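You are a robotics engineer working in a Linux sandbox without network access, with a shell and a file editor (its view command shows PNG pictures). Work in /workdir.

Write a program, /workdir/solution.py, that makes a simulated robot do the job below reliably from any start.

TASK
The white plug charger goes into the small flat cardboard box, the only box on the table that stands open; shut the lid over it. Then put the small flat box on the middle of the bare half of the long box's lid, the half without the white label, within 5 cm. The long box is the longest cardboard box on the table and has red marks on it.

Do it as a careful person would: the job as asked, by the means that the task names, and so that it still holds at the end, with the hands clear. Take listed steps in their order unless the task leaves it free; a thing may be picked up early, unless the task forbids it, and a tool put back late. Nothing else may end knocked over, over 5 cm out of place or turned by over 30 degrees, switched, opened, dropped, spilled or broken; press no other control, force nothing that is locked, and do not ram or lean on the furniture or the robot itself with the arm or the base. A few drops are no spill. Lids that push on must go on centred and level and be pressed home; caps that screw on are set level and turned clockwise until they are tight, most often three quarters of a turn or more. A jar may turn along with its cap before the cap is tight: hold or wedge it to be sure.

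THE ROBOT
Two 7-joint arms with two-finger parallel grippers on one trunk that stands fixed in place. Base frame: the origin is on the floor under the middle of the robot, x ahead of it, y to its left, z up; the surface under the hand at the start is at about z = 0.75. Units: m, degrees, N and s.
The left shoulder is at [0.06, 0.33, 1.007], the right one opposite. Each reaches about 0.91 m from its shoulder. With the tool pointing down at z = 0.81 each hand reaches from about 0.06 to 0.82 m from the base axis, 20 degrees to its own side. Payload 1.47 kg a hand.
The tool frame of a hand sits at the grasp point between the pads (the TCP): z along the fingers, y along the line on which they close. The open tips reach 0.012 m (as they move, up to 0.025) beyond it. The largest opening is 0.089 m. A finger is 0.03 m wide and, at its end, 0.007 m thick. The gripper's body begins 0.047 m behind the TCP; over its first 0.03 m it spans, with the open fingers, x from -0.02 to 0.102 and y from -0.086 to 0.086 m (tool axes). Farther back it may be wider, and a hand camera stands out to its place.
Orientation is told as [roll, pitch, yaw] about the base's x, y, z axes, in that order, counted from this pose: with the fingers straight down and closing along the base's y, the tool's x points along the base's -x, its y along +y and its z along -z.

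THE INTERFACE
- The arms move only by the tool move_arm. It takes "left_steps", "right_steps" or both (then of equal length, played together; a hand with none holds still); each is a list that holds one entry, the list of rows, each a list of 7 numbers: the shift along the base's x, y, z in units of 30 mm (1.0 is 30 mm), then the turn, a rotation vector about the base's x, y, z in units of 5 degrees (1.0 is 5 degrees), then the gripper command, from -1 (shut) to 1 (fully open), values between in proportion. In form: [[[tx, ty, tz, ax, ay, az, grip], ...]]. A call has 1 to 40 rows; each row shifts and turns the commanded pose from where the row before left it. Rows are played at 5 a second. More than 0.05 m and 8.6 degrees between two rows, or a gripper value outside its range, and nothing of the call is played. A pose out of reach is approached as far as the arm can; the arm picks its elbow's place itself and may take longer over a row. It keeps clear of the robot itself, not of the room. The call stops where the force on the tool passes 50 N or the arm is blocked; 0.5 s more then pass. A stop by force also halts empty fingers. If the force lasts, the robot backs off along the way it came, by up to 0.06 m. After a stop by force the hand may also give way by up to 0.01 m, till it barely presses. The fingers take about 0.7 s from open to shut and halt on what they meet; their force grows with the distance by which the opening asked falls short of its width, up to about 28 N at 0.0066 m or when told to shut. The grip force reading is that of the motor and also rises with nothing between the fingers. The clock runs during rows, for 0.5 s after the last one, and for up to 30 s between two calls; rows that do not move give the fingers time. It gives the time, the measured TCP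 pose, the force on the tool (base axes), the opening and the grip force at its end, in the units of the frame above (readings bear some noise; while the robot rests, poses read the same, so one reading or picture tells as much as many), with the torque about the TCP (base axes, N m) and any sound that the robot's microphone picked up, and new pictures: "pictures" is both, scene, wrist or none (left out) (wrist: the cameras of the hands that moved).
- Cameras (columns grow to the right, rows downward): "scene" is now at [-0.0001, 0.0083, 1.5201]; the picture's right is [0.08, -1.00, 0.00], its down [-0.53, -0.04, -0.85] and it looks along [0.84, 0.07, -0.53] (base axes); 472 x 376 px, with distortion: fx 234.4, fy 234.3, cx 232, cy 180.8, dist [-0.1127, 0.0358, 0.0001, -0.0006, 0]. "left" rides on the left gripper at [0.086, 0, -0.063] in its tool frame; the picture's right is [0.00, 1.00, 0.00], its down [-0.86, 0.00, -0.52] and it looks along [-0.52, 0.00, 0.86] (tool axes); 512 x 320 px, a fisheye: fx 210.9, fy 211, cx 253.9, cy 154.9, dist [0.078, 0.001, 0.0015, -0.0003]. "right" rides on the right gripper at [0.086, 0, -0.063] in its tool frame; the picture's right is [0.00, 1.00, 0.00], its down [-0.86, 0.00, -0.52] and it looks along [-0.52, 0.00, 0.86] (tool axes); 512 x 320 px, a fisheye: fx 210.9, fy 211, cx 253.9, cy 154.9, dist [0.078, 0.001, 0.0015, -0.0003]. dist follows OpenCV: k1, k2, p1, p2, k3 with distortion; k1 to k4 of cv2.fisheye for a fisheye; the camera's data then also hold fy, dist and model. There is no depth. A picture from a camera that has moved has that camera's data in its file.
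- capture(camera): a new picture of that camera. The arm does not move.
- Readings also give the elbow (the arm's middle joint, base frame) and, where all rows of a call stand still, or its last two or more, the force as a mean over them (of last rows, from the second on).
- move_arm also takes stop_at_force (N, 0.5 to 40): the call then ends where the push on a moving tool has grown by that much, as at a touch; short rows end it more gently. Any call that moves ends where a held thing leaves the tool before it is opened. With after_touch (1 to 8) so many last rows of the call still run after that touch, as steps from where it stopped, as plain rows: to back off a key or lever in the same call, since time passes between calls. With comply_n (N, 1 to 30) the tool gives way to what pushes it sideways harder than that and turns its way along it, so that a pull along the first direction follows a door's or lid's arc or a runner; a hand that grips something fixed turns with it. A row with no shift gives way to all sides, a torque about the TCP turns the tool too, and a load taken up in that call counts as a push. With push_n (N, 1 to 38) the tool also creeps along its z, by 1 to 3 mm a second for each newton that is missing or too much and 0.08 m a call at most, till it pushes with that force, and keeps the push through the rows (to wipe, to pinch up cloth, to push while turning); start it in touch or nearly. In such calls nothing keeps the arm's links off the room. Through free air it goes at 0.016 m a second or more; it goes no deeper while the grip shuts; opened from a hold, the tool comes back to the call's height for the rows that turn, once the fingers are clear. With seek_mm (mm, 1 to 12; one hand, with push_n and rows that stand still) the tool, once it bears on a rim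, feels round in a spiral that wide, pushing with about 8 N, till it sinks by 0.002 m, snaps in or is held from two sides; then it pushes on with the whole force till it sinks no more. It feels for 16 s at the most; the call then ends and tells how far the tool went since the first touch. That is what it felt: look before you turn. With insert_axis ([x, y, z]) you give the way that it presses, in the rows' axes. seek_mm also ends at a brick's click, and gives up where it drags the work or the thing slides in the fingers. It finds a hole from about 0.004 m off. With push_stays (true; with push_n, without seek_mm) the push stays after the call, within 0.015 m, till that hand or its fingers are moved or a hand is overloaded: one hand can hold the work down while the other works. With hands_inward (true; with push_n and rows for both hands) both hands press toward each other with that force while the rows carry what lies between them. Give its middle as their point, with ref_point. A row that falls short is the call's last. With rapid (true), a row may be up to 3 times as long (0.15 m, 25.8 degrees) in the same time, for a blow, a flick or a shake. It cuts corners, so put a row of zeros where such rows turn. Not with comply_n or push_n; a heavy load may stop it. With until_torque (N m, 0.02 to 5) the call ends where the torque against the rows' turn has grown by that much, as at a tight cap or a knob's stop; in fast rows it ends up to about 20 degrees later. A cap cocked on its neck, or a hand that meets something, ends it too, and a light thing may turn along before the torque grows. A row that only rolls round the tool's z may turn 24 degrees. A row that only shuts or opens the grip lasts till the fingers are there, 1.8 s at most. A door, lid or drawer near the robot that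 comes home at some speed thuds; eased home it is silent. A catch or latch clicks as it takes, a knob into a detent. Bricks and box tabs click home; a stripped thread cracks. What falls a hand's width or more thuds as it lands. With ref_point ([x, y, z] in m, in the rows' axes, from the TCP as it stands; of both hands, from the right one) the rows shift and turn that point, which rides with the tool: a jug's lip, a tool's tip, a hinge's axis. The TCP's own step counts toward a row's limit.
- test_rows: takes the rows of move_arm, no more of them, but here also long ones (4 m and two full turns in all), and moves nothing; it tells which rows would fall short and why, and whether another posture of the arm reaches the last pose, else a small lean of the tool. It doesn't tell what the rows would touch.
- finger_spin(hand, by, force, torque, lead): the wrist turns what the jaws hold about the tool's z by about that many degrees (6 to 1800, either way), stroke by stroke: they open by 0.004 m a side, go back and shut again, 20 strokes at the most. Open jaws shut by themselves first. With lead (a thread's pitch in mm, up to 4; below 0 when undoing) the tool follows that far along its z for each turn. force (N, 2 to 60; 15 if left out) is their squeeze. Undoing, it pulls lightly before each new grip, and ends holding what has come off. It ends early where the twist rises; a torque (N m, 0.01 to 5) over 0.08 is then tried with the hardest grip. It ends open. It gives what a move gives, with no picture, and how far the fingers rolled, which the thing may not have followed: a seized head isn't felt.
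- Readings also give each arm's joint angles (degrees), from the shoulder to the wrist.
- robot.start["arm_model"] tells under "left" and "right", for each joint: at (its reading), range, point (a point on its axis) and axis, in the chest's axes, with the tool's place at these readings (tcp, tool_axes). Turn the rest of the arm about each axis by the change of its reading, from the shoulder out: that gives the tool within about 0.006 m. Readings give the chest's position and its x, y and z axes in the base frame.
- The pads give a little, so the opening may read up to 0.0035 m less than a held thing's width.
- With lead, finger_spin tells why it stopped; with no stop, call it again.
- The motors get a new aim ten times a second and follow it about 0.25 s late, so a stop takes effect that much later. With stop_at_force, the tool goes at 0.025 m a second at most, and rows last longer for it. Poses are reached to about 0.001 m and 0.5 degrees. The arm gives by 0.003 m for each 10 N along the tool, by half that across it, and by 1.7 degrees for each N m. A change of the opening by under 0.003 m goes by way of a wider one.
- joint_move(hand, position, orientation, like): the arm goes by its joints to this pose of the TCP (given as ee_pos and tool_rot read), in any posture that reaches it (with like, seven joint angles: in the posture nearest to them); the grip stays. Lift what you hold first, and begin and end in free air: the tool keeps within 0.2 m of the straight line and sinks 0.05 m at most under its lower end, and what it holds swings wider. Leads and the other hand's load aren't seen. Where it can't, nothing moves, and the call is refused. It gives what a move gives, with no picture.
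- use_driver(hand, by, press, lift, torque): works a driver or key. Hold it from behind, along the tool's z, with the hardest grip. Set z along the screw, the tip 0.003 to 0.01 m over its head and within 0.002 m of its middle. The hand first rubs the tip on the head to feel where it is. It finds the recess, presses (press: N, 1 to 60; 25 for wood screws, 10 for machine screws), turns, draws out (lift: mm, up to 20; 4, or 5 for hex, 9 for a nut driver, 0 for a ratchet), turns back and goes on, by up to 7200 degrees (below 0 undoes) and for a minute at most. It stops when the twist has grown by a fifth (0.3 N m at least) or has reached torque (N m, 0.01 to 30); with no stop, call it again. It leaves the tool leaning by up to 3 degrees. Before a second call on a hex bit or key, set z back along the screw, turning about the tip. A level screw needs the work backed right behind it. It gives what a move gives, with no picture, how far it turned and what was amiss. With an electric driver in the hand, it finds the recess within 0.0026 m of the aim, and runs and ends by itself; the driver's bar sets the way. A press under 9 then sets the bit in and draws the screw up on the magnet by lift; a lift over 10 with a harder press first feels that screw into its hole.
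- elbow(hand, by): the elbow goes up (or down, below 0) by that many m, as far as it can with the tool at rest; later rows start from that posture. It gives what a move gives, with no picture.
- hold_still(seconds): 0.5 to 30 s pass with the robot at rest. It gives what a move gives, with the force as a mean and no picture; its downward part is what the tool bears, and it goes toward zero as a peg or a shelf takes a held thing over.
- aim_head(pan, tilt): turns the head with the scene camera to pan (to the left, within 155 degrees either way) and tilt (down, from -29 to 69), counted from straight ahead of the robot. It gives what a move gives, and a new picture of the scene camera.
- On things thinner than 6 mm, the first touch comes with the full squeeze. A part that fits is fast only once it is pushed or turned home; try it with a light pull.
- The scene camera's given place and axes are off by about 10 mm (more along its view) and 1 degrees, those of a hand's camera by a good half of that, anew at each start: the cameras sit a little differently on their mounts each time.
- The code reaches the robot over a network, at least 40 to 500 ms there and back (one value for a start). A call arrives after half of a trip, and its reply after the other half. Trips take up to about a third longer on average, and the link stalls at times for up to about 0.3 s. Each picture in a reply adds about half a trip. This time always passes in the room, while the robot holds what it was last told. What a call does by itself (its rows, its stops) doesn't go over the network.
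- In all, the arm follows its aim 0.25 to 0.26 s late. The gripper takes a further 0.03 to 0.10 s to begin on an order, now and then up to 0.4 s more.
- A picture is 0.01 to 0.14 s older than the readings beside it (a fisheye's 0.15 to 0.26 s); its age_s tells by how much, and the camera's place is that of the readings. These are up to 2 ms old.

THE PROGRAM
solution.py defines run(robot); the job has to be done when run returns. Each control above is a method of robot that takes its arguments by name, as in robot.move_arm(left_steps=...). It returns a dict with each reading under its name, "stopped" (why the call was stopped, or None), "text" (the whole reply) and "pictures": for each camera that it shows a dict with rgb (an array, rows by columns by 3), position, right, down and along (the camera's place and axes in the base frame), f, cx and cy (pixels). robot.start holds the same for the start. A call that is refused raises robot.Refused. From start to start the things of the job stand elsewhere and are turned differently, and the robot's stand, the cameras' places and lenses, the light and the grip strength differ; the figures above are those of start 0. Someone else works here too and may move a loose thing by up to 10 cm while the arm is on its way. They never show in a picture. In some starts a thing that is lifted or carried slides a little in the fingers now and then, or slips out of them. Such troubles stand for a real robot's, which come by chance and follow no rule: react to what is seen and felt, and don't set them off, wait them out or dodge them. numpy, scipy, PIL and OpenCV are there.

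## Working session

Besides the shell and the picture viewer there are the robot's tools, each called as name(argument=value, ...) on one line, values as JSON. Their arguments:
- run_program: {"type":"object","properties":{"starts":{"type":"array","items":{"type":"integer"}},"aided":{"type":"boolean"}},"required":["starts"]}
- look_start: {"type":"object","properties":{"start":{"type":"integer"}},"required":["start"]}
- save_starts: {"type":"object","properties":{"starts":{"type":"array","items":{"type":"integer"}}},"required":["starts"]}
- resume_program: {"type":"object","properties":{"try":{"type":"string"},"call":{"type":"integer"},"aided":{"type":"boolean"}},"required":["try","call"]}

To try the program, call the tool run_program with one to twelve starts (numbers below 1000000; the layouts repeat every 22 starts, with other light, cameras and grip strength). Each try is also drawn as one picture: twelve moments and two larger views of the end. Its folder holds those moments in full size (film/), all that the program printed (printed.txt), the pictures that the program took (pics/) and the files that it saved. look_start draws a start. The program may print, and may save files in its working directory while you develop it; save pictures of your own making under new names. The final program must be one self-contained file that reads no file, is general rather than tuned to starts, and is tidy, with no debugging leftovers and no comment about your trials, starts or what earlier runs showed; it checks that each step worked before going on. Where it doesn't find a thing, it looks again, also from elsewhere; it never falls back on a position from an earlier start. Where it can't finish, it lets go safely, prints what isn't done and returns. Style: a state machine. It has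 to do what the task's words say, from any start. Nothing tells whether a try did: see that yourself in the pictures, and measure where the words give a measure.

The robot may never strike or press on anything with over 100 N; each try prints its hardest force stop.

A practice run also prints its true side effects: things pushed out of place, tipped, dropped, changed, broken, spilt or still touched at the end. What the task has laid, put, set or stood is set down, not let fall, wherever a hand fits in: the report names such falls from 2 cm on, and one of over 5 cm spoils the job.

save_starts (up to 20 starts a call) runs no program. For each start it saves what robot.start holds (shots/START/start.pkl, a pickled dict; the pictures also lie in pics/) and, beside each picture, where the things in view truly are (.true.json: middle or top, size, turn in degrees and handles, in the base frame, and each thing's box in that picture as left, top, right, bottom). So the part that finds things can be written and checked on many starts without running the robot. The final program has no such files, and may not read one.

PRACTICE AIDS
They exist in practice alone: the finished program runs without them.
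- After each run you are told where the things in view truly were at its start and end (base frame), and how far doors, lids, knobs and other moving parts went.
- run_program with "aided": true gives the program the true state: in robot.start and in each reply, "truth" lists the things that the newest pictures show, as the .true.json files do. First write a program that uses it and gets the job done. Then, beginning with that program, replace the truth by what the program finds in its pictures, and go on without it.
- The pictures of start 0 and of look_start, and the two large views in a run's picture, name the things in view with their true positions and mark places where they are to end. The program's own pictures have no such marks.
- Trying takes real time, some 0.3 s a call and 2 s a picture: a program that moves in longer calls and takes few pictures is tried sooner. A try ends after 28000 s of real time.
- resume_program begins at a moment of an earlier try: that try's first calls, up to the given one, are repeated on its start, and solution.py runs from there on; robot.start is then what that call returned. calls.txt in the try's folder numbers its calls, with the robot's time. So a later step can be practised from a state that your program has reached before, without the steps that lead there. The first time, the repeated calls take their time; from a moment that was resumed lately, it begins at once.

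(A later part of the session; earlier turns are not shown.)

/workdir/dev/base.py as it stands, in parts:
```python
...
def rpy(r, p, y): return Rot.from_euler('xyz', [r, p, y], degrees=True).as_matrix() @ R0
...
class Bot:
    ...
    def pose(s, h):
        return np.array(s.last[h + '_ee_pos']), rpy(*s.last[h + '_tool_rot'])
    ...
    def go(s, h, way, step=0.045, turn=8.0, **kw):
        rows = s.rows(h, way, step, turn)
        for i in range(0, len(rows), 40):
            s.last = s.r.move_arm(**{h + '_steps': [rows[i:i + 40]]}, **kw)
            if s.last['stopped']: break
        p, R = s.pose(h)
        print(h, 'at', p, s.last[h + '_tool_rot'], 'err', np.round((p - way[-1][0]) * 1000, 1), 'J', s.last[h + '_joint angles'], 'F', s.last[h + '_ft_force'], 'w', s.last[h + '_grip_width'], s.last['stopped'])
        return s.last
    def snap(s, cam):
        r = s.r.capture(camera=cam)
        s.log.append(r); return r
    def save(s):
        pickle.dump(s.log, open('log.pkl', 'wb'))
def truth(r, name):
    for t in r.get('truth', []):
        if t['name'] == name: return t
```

run_program(starts=[9], aided=true)

```text
start 9: the program crashed; ended at 0 s after 0 calls; force stops 0; side effects: none; picture: runs/002_start9/film.png
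truly, at the start (base frame, m): plug charger middle [0.547, -0.366, 0.762], turned 51.0 degrees; small flat box top [0.51, -0.07, 0.753], turned 0.0 degrees; small flat box lid middle [0.51, -0.028, 0.828], turned to 95.0 degrees (shut 0.0, open 170.0); small flat box middle [0.51, -0.07, 0.767], turned 0.0 degrees; bare front half of the long box lid top [0.881, 0.163, 0.831], turned -95.0 degrees; free end of the full spare tape roll middle [0.424, 0.539, 0.984], turned to 0.0 degrees (shut -10.0, open 178.0); free end of the packing tape roll middle [0.611, -0.441, 0.774], turned to 0.0 degrees (shut -10.0, open 178.0)
truly, at the end (base frame, m): plug charger middle [0.547, -0.366, 0.762], turned 51.0 degrees; small flat box top [0.51, -0.07, 0.753], turned 0.0 degrees; small flat box lid middle [0.51, -0.028, 0.828], turned to 95.0 degrees (shut 0.0, open 170.0); small flat box middle [0.51, -0.07, 0.767], turned 0.0 degrees; bare front half of the long box lid top [0.881, 0.163, 0.831], turned -95.0 degrees; free end of the full spare tape roll middle [0.424, 0.539, 0.984], turned to 0.0 degrees (shut -10.0, open 178.0); free end of the packing tape roll middle [0.611, -0.441, 0.774], turned to 0.0 degrees (shut -10.0, open 178.0)
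truly, parts that move: small flat box lid turns from 0 (shut) to 170 (open) degrees: 95 at the start, 95 to 95 on the way, 95 at the end; free end of the full spare tape roll turns from -10 (shut) to 178 (open) degrees: 0 at the start, 0 to 0 on the way, 0 at the end; free end of the packing tape roll turns from -10 (shut) to 178 (open) degrees: 0 at the start, 0 to 0 on the way, 0 at the end
/workdir/runs/002_start9 ['.link', 'solution.py', 'printed.txt', 'pics']
[{'name': 'plug charger', 'centre': [0.547, -0.366, 0.762], 'size': [0.062, 0.036, 0.024], 'yaw': 51.0, 'tilt': 0, 'foot_top_z': [0.75, 0.774]}, {'name': 'small flat box', 'top': [0.51, -0.07, 0.753], 'size': [0.106, 0.072], 'yaw': 0.0}, {'name': 'small flat box lid', 'centre': [0.51, -0.028, 0.828], 'handles': [[0.51, -0.024, 0.863]], 'moves': 'turns', 'axis': [-1.0, 0.0, 0.0], 'pivot': [0.51, -0.031, 0.785], 'now': 95.0, 'shut_open': [0.0, 170.0]}, {'name': 'small flat box', 'centre': [0.51, -0.07, 0.767], 'size': [0.116, 0.082, 0.034], 'yaw': 0.0, 'tilt': 0, 'foot_top_z': [0.75, 0.784]}, {'name': 'bare front half of the long box lid', 'top': [0.881, 0.163, 0.831], 'size': [0.096, 0.116], 'yaw': -95.0}, {'name': 'free end of the full spare tape roll', 'centre': [0.424, 0.539, 0.984], 'moves': 'turns', 'axis': [0.0, 0.0, -1.0], 'pivot': [0.41, 0.54, 0.984], 'now': 0.0, 'shut_open': [-10.0, 178.0]}, {'name': 'free end of the packing tape roll', 'centre': [0.611, -0.441, 0.774], 'moves': 'turns', 'axis': [0.0, 0.0, -1.0], 'pivot': [0.625, -0.44, 0.774], 'now': 0.0, 'shut_open': [-10.0, 178.0]}]
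Traceback (most recent call last):
  File "solution.py", line 41, in run
    c = np.array(truth(robot.start, 'small flat box')['centre'])
                 ~~~~~~~~~~~~~~~~~~~~~~~~~~~~~~~~~~~~^^^^^^^^^^
KeyError: 'centre'
```

```bash
cd /workdir && sed -i "s/if t\['name'\] == name: return t/if t['name'] == name and ('centre' in t or 'bare' in name): return t/" dev/base.py && cat dev/base.py dev/e1.py > solution.py
```

```text
(no output)
```

run_program(starts=[9], aided=true)

```text
start 9: the program ran to its end; ended at 28 s after 25 calls; force stops 0; side effects: none; picture: runs/003_start9/film.png
truly, at the start (base frame, m): plug charger middle [0.547, -0.366, 0.762], turned 51.0 degrees; small flat box top [0.51, -0.07, 0.753], turned 0.0 degrees; small flat box lid middle [0.51, -0.028, 0.828], turned to 95.0 degrees (shut 0.0, open 170.0); small flat box middle [0.51, -0.07, 0.767], turned 0.0 degrees; bare front half of the long box lid top [0.881, 0.163, 0.831], turned -95.0 degrees; free end of the full spare tape roll middle [0.424, 0.539, 0.984], turned to 0.0 degrees (shut -10.0, open 178.0); free end of the packing tape roll middle [0.611, -0.441, 0.774], turned to 0.0 degrees (shut -10.0, open 178.0)
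truly, at the end (base frame, m): plug charger middle [0.609, -0.356, 0.762], turned 59.0 degrees; small flat box top [0.51, -0.07, 0.753], turned 0.0 degrees; small flat box lid middle [0.51, -0.028, 0.828], turned to 95.0 degrees (shut 0.0, open 170.0); small flat box middle [0.51, -0.07, 0.767], turned 0.0 degrees; bare front half of the long box lid top [0.881, 0.163, 0.831], turned -95.0 degrees; long box lid middle [0.946, 0.154, 0.829], turned to -0.0 degrees (shut 0.0, open 170.0); long box middle [0.946, 0.157, 0.789], turned -95.0 degrees; small carton left end flap middle [0.953, 0.246, 0.789], turned to 0.0 degrees (shut 0.0, open 170.0); small carton back long flap middle [1.011, 0.254, 0.809], turned to 0.0 degrees (shut 0.0, open 170.0); flat adapter box lid middle [0.937, 0.016, 0.798], turned to -0.0 degrees (shut 0.0, open 170.0); small carton front long flap middle [1.011, 0.254, 0.769], turned to -0.0 degrees (shut 0.0, open 170.0); flat adapter box middle [0.937, 0.012, 0.774], turned -92.0 degrees; small carton middle [0.999, 0.314, 0.789], turned 11.0 degrees; gashed adapter box lid middle [0.936, -0.101, 0.798], turned to -0.0 degrees (shut 0.0, open 170.0); gashed adapter box middle [0.935, -0.105, 0.774], turned -92.0 degrees; free end of the packing tape roll middle [0.611, -0.441, 0.774], turned to 0.0 degrees (shut -10.0, open 178.0)
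truly, parts that move: small flat box lid turns from 0 (shut) to 170 (open) degrees: 95 at the start, 95 to 95 on the way, 95 at the end; free end of the full spare tape roll turns from -10 (shut) to 178 (open) degrees: 0 at the start, 0 to 0 on the way, 0 at the end; free end of the packing tape roll turns from -10 (shut) to 178 (open) degrees: 0 at the start, 0 to 0 on the way, 0 at the end; gashed adapter box lid turns from 0 (shut) to 170 (open) degrees: -0 at the start, -0 to -0 on the way, -0 at the end; flat adapter box lid turns from 0 (shut) to 170 (open) degrees: -0 at the start, -0 to -0 on the way, -0 at the end; long box lid turns from 0 (shut) to 170 (open) degrees: -0 at the start, -0 to -0 on the way, -0 at the end; small carton back long flap turns from 0 (shut) to 170 (open) degrees: 0 at the start, 0 to 0 on the way, 0 at the end; small carton left end flap turns from 0 (shut) to 170 (open) degrees: 0 at the start, 0 to 0 on the way, 0 at the end
s', 'axis': [0.0, 0.0, -1.0], 'pivot': [0.625, -0.44, 0.774], 'now': 0.0, 'shut_open': [-10.0, 178.0]}], 'pictures': {}}
right at [ 0.5476 -0.3658  0.8824] [0.1, 0.2, 0.1] err [0.6 0.2 0.4] J [106.5, -33.4, -102.4, 117.7, -38.0, 60.6, -157.3] F [-0.5, 0.7, 0.3] w 0.089 None
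taken dict_keys(['stopped', 'text', 'taken', 'truth', 'pictures'])
right at [ 0.5471 -0.3671  0.8117] [0.0, 0.1, 0.0] err [ 0.1 -1.1 -0.3] J [113.1, -39.2, -112.3, 120.4, -46.8, 53.3, -152.2] F [-0.1, 1.1, -0.5] w 0.089 None
right at [ 0.5093 -0.0705  0.9683] [-0.2, -0.2, -0.1] err [-0.7 -0.5  1.3] J [146.3, -26.7, -104.7, 104.1, -27.8, 70.8, -130.2] F [0.6, 0.4, -0.2] w 0.089 None
right at [ 0.5106 -0.0687  0.9066] [-0.1, -0.2, 0.1] err [ 0.6  1.3 -0.4] J [149.4, -31.7, -109.3, 109.2, -33.8, 63.6, -126.5] F [0.4, 0.3, 0.7] w 0.089 None
right at [ 0.5091 -0.1007  0.9053] [0.3, -0.3, 70.0] err [-0.9  9.3 -1.7] J [146.0, -93.7, -66.3, 108.2, -85.7, 113.3, -175.6] F [-0.5, -0.2, -0.3] w 0.089 None
right at [ 0.4203 -0.0499  0.907 ] [0.0, -29.9, -0.2] err [0.3 0.1 0. ] J [145.0, -91.5, -68.6, 140.0, -105.0, 111.2, -82.7] F [0.3, 0.9, 1.0] w 0.089 None
right at [ 0.4101 -0.0505  0.8379] [0.2, -44.8, -0.4] err [ 0.1 -0.5  0.9] J [142.7, -88.1, -85.6, 151.8, -127.4, 107.3, -72.0] F [-0.3, 0.1, -1.1] w 0.089 None
right at [ 0.4481 -0.3494  1.0506] [0.3, 0.1, 0.4] err [-1.9  0.6  0.6] J [121.8, -94.4, -39.3, 112.0, -70.6, 137.8, -119.8] F [-0.4, 1.1, 0.3] w 0.089 None
left at [0.7997 0.1634 0.9816] [0.2, -34.9, -0.1] err [-0.3 -1.6  1.6] J [29.5, 37.5, -20.9, 78.6, 5.9, 32.0, -167.7] F [0.7, -0.1, -0.3] w 0.0884 None
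left at [0.8701 0.1638 0.903 ] [-0.4, -45.1, 0.1] err [ 0.1 -1.2  3. ] J [20.4, 54.6, -12.8, 67.1, -4.4, 15.2, -159.2] F [0.3, 0.0, 0.8] w 0.0884 None
time: 27.6
left_ee_pos: [0.8694, 0.1647, 0.8998]
left_tool_rot: [-0.3, -44.9, 0.0]
left_ft_force: [0.6, 0.4, -0.7]
left_ft_torque: [-0.05, -0.01, 0.01]
left_grip_width: 0.0884
left_finger_force: 0.1
left_joint angles: [20.4, 54.7, -12.9, 67.3, -4.5, 15.1, -159.3]
left_elbow: [0.3178, 0.2473, 1.133]
right_ee_pos: [0.449, -0.3492, 1.0501]
right_tool_rot: [0.0, 0.1, 0.3]
right_ft_force: [0.0, 0.2, -0.2]
right_ft_torque: [-0.01, 0.0, -0.01]
right_grip_width: 0.089
right_finger_force: 0.1
right_joint angles: [121.9, -94.2, -39.5, 111.9, -70.7, 137.9, -119.8]
right_elbow: [0.2444, -0.5636, 1.0269]
chest position: [0.0, 0.0002, 1.007]
chest axes: [[1.0, 0.0, 0.0], [0.0, 1.0, 0.0], [0.0, 0.0, 1.0]]
head pan, tilt: [0.0, 45.1]
stops so far: 1
```

View /workdir/runs/003_start9/film.png

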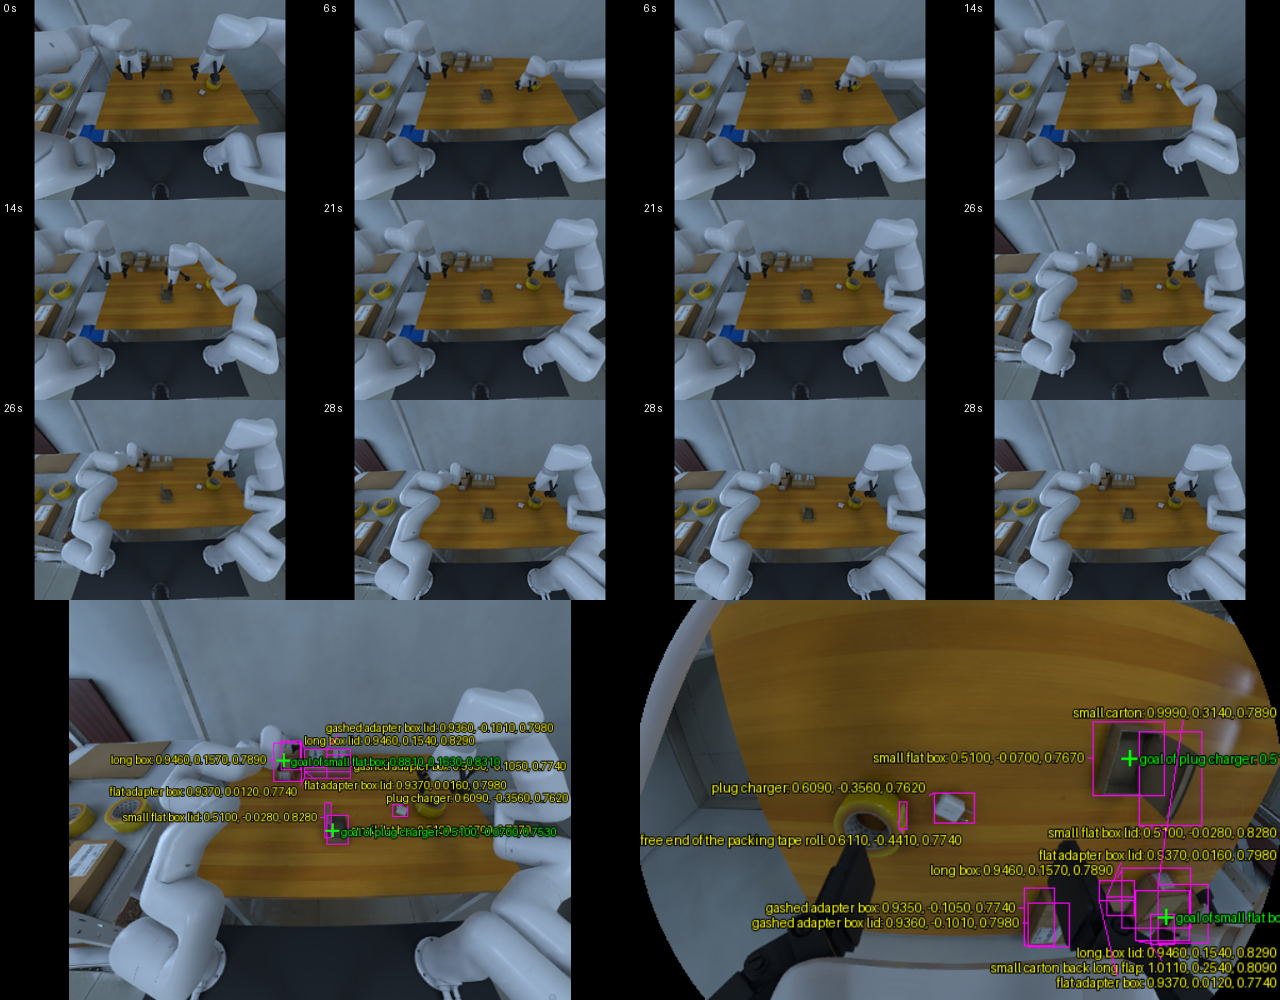

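```bash
cd /workdir; cat > dev/mos.py <<'EOF'
import sys,cv2,numpy as np
def mosaic(ims,cols,out,scale=1.0):
    ims=[cv2.resize(i,None,fx=scale,fy=scale,interpolation=cv2.INTER_CUBIC if scale>1 else cv2.INTER_AREA) for i in ims]
    h=max(i.shape[0] for i in ims); w=max(i.shape[1] for i in ims)
    rows=(len(ims)+cols-1)//cols
    M=np.zeros((rows*h,cols*w,3),np.uint8)
    for k,i in enumerate(ims): M[k//cols*h:k//cols*h+i.shape[0],k%cols*w:k%cols*w+i.shape[1]]=i
    cv2.imwrite(out,M)
if __name__=='__main__':
    out,cols,scale=sys.argv[1],int(sys.argv[2]),float(sys.argv[3])
    ims=[]
    for f in sys.argv[4:]:
        i=cv2.imread(f); cv2.putText(i,'/'.join(f.split('/')[-3:]).replace('/pics','').replace('.png',''),(3,12),0,0.4,(255,255,255),1); ims.append(i)
    mosaic(ims,cols,out,scale)
EOF
cd runs/003_start9/pics; python3 /workdir/dev/mos.py /tmp/a.png 2 1.8 007_right.png 010_right.png 012_right.png 014_right.png;  python3 /workdir/dev/mos.py /tmp/b.png 2 1.8 017_right.png 019_right.png 021_right.png 025_left.png 027_left.png 029_scene.png
```

```text
(no output)
```

View /tmp/a.png

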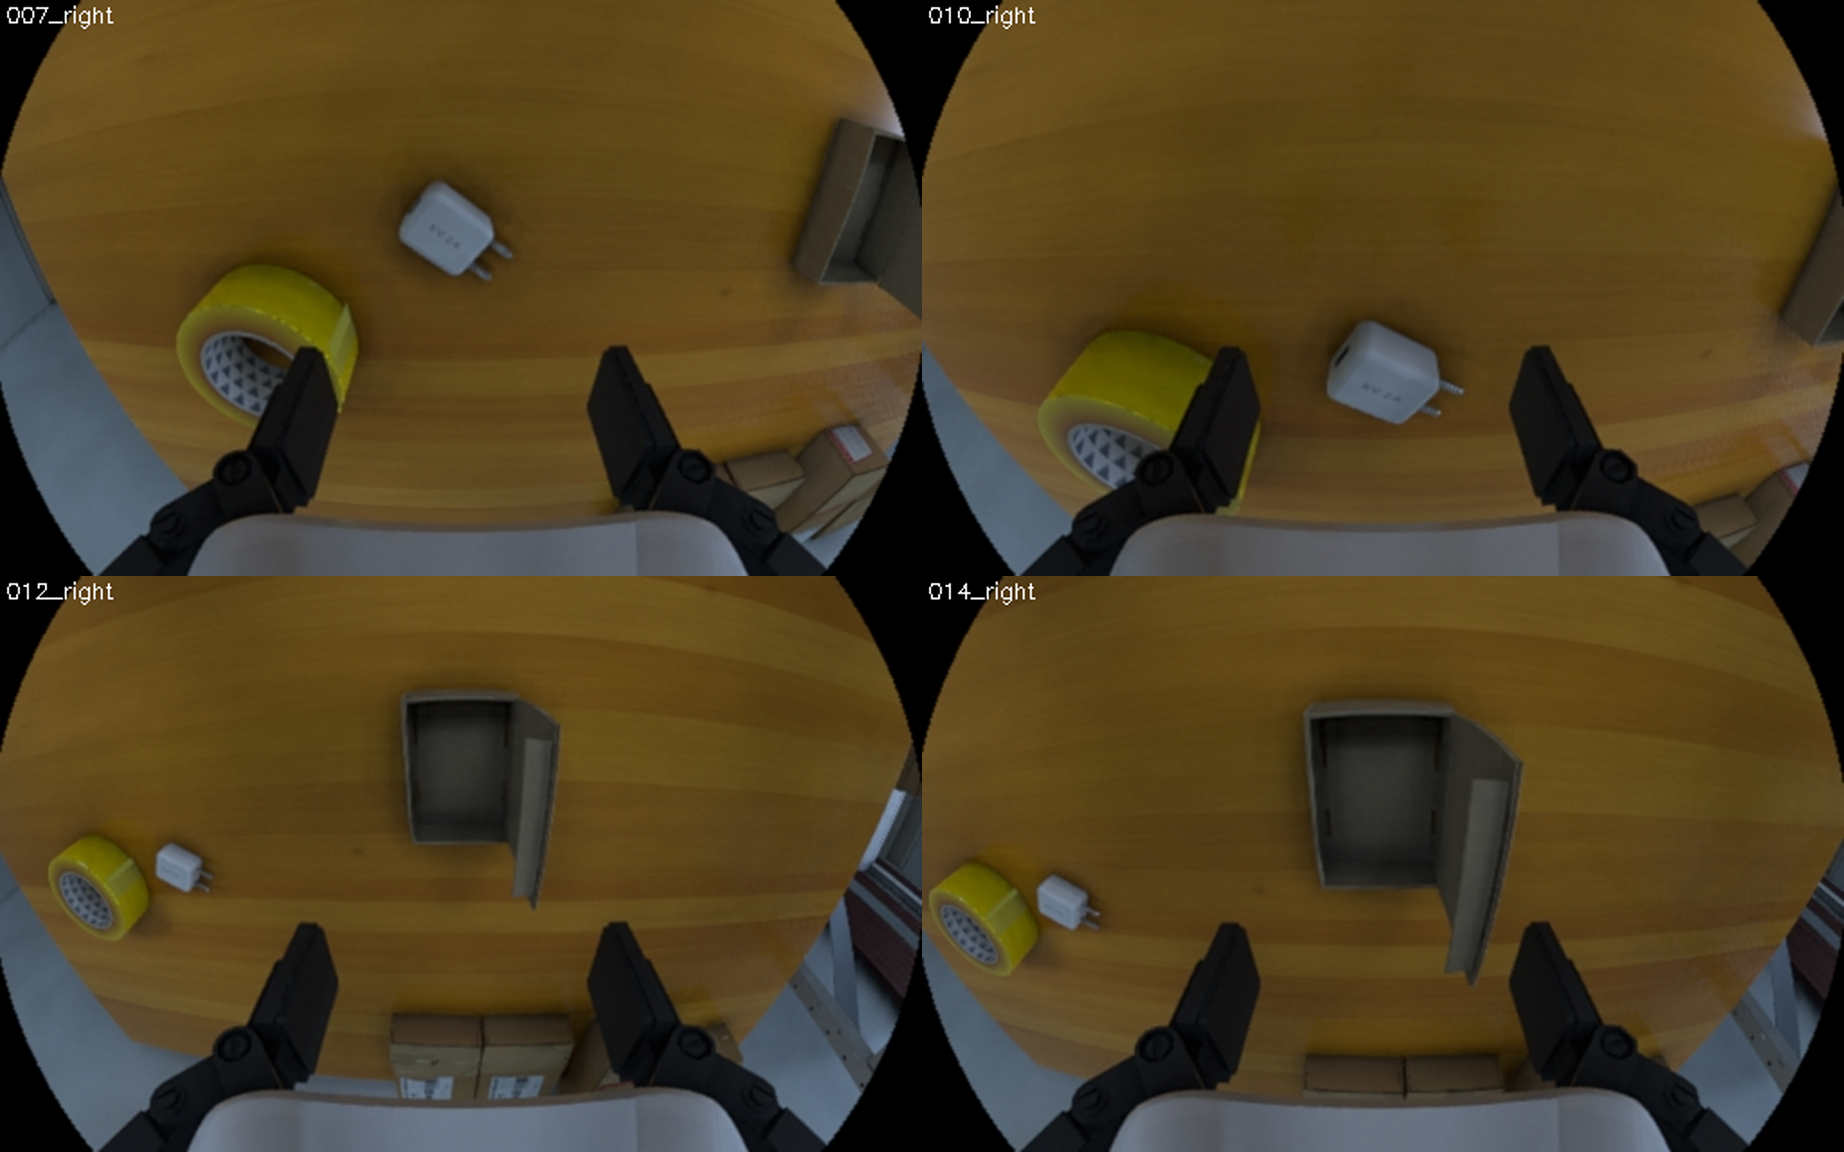

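View /tmp/b.png

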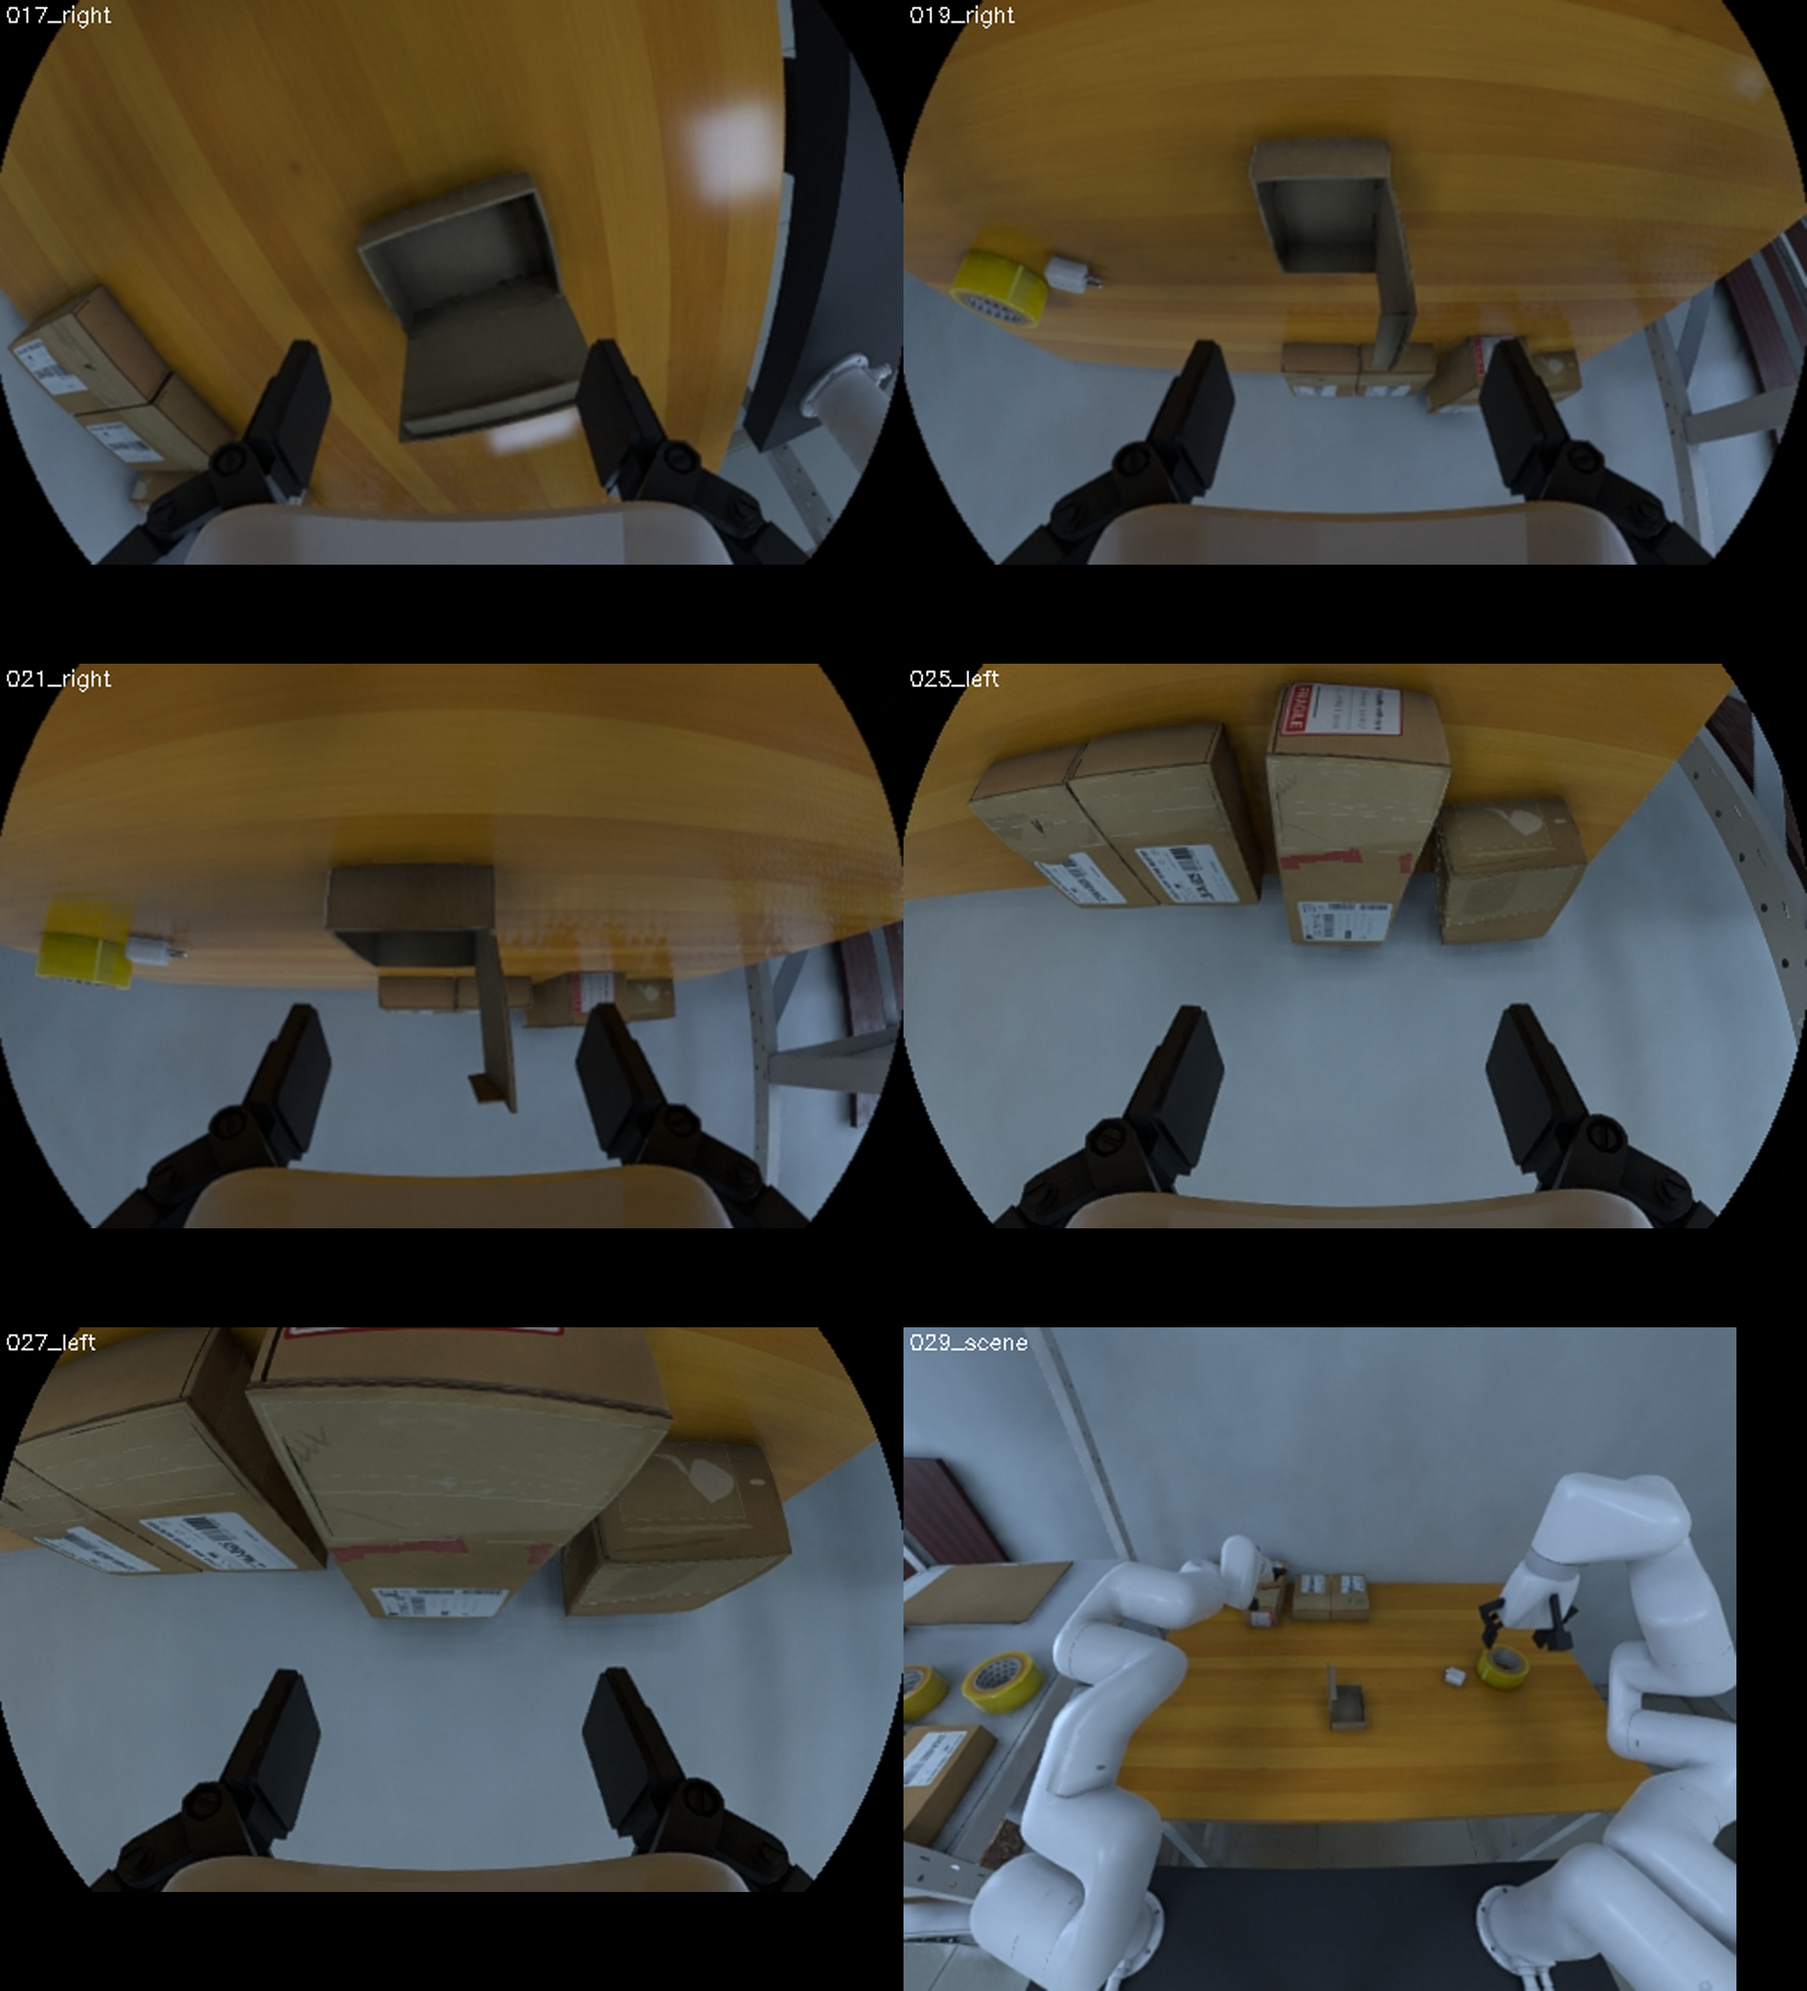

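```bash
cd /workdir; cat > dev/e2.py <<'EOF'
def run(robot):
    b = Bot(robot)
    for pan, tilt in [(45, 20), (90, 20), (90, 55), (130, 30), (60, 55), (90, -15), (-80, 40)]:
        r = robot.aim_head(pan=pan, tilt=tilt); b.log.append(r); b.last = r
    b.go('right', [((0.5, -0.2, 1.1), rpy(60, 0, 0), 1)]); b.snap('right')
    b.go('right', [((0.45, -0.1, 1.1), rpy(75, 0, 20), 1)]); b.snap('right')
    b.save()
EOF
cat dev/base.py dev/e2.py > solution.py
```

```text
(no output)
```

run_program(starts=[9], aided=true)

```text
start 9: the program ran to its end; ended at 19 s after 11 calls; force stops 0; side effects: none; picture: runs/004_start9/film.png
truly, at the start (base frame, m): plug charger middle [0.547, -0.366, 0.762], turned 51.0 degrees; small flat box top [0.51, -0.07, 0.753], turned 0.0 degrees; small flat box lid middle [0.51, -0.028, 0.828], turned to 95.0 degrees (shut 0.0, open 170.0); small flat box middle [0.51, -0.07, 0.767], turned 0.0 degrees; bare front half of the long box lid top [0.881, 0.163, 0.831], turned -95.0 degrees; free end of the full spare tape roll middle [0.424, 0.539, 0.984], turned to 0.0 degrees (shut -10.0, open 178.0); free end of the packing tape roll middle [0.611, -0.441, 0.774], turned to 0.0 degrees (shut -10.0, open 178.0)
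truly, at the end (base frame, m): plug charger middle [0.547, -0.366, 0.762], turned 51.0 degrees; small flat box top [0.51, -0.07, 0.753], turned 0.0 degrees; small flat box lid middle [0.51, -0.028, 0.828], turned to 95.0 degrees (shut 0.0, open 170.0); small flat box middle [0.51, -0.07, 0.767], turned 0.0 degrees; bare front half of the long box lid top [0.881, 0.163, 0.831], turned -95.0 degrees; free end of the full spare tape roll middle [0.424, 0.539, 0.984], turned to 0.0 degrees (shut -10.0, open 178.0)
truly, parts that move: small flat box lid turns from 0 (shut) to 170 (open) degrees: 95 at the start, 95 to 95 on the way, 95 at the end; free end of the full spare tape roll turns from -10 (shut) to 178 (open) degrees: 0 at the start, 0 to 0 on the way, 0 at the end; free end of the packing tape roll turns from -10 (shut) to 178 (open) degrees: 0 at the start, 0 to 0 on the way, 0 at the end
right at [ 0.4993 -0.1986  1.0991] [59.9, 0.2, 0.0] err [-0.7  1.4 -0.9] J [92.3, -64.5, -71.2, 121.1, -5.9, 58.8, -156.9] F [-1.0, 1.1, 0.0] w 0.089 None
right at [ 0.4509 -0.1028  1.1006] [75.2, 0.0, 20.0] err [ 0.9 -2.8  0.6] J [110.6, -82.3, -73.9, 120.6, -8.0, 61.0, -159.8] F [-0.3, -0.2, -0.5] w 0.089 None
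```

```bash
cd /workdir/runs/004_start9/pics; ls *.png; python3 /workdir/dev/mos.py /tmp/a.png 3 1.25 $(ls *.png | grep -v 000_)
```

```text
000_left.png
000_right.png
000_scene.png
001_scene.png
002_scene.png
003_scene.png
004_scene.png
005_scene.png
006_scene.png
007_scene.png
009_right.png
011_right.png
```

View /tmp/a.png

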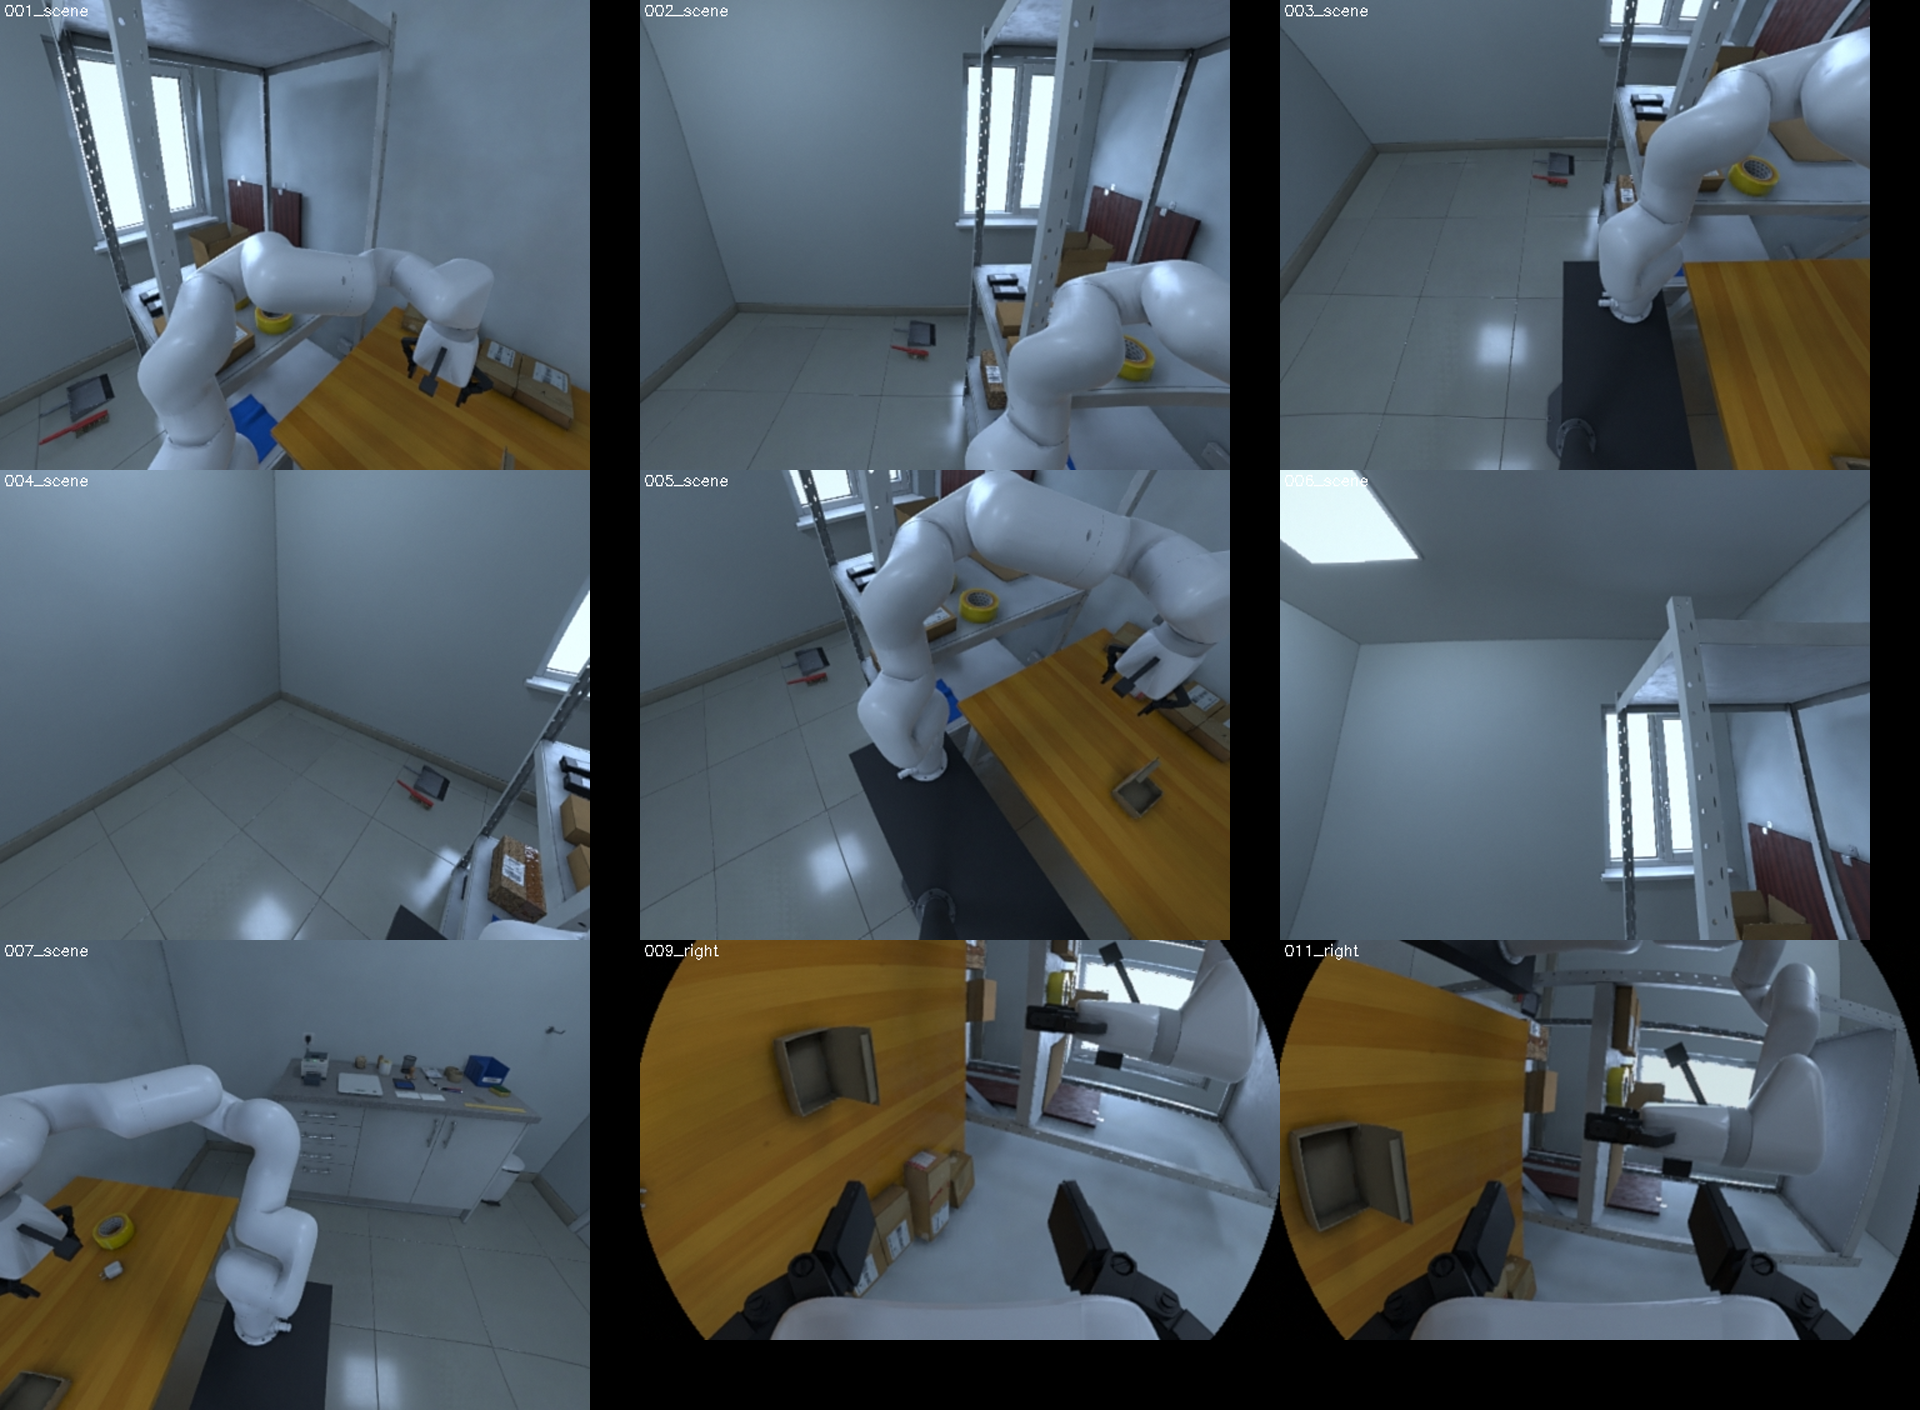

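```bash
cd /workdir; cat > dev/cam.py <<'EOF'
import numpy as np, cv2, json
def load(path):
    c=json.load(open(path.replace('.png','.json')))
    for k in ('position','right','down','along','dist'): c[k]=np.array(c[k],float)
    c['rgb']=cv2.imread(path)[:,:,::-1].copy(); return c
def K(c): return np.array([[c['f'],0,c['cx']],[0,c['fy'],c['cy']],[0,0,1]])
def axes(c): return np.array([c['right'],c['down'],c['along']])
def ray(c,uv):
    uv=np.array(uv,float).reshape(-1,2)
    if c['model']=='fisheye':
        x=(uv[:,0]-c['cx'])/c['f']; y=(uv[:,1]-c['cy'])/c['fy']; r=np.hypot(x,y)+1e-12; t=r.copy(); k=c['dist']
        for _ in range(12): t=r/(1+k[0]*t**2+k[1]*t**4+k[2]*t**6+k[3]*t**8)
        d=np.stack([np.sin(t)*x/r,np.sin(t)*y/r,np.cos(t)],1)
    else:
        n=cv2.undistortPoints(uv.reshape(-1,1,2),K(c),c['dist']).reshape(-1,2); d=np.c_[n,np.ones(len(n))]; d/=np.linalg.norm(d,axis=1)[:,None]
    return d@axes(c)
def proj(c,P):
    q=(np.array(P,float).reshape(-1,3)-c['position'])@axes(c).T; k=c['dist']
    if c['model']=='fisheye':
        r=np.hypot(q[:,0],q[:,1])+1e-12; t=np.arctan2(r,q[:,2]); s=t*(1+k[0]*t**2+k[1]*t**4+k[2]*t**6+k[3]*t**8)/r
        return np.stack([c['f']*q[:,0]*s+c['cx'],c['fy']*q[:,1]*s+c['cy']],1)
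    return cv2.projectPoints(q,np.zeros(3),np.zeros(3),K(c),k)[0].reshape(-1,2)
def plane(c,uv,axis,val):
    d=ray(c,uv); t=(val-c['position'][axis])/d[:,axis]; return c['position']+d*t[:,None]
def crop(c,x0,y0,x1,y1,s,gain=1.0,grid=10):
    im=np.clip(c['rgb'][y0:y1,x0:x1,::-1].astype(float)*gain,0,255).astype(np.uint8)
    im=cv2.resize(im,None,fx=s,fy=s,interpolation=cv2.INTER_CUBIC)
    if grid:
        for x in range((x0//grid+1)*grid,x1,grid):
            X=int((x-x0+.5)*s); cv2.line(im,(X,0),(X,6),(0,255,255),1); cv2.putText(im,str(x),(X-10,16),0,0.35,(0,255,255),1)
        for y in range((y0//grid+1)*grid,y1,grid):
            Y=int((y-y0+.5)*s); cv2.line(im,(0,Y),(6,Y),(0,255,255),1); cv2.putText(im,str(y),(8,Y+4),0,0.35,(0,255,255),1)
    return im
EOF
cat > dev/e3.py <<'EOF'
def run(robot):
    b = Bot(robot)
    print(robot.start['arm_model'])
    b.go('left', [((0.5, 0.08, 1.0), rpy(0, 0, 0), 1)])
    # side view of the left gripper from the right hand's camera
    b.go('right', [((0.48, -0.16, 1.12), rpy(60, 0, 0), 1)]); b.snap('right')
    def look_at(cam, tgt, up):
        a = np.array(tgt) - cam; a /= np.linalg.norm(a)
        r = np.cross(a, up); r /= np.linalg.norm(r); d = np.cross(a, r)
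        C = np.array([r, d, a]).T
        T = np.array([[0, 1, 0], [-0.855, 0, -0.518], [-0.518, 0, 0.855]]).T
        R = Rot.from_matrix(C @ T.T).as_matrix()
        return cam - R @ [0.086, 0, -0.063], R
    p, R = look_at(np.array([0.5, -0.17, 1.07]), (0.5, 0.08, 1.07), np.array([-1., 0, 0]))
    print(p, R)
    b.go('right', [(p, R, 1)]); b.snap('right')
    r = robot.joint_move(hand='left', position=[0.5, 0.08, 1.0], orientation=[0, 0, -90]); b.last = r
    print(r['text'])
    b.snap('right')
    for g in (0.35, -0.2, -1):
        p, R = b.pose('left')
        b.go('left', [(p, R, g)]); b.snap('right'); b.snap('left')
    b.save()
EOF
cat dev/base.py dev/e3.py > solution.py
python3 - <<'EOF'
import sys; sys.path.insert(0,'dev')
from cam import *
P='runs/004_start9/pics/'
a=load(P+'002_scene.png'); b=load(P+'011_right.png')
cv2.imwrite('/tmp/a.png',np.hstack([crop(a,260,0,460,300,3,grid=20),crop(b,200,0,500,300,3,grid=20)]))
EOF
```

```text
(no output)
```

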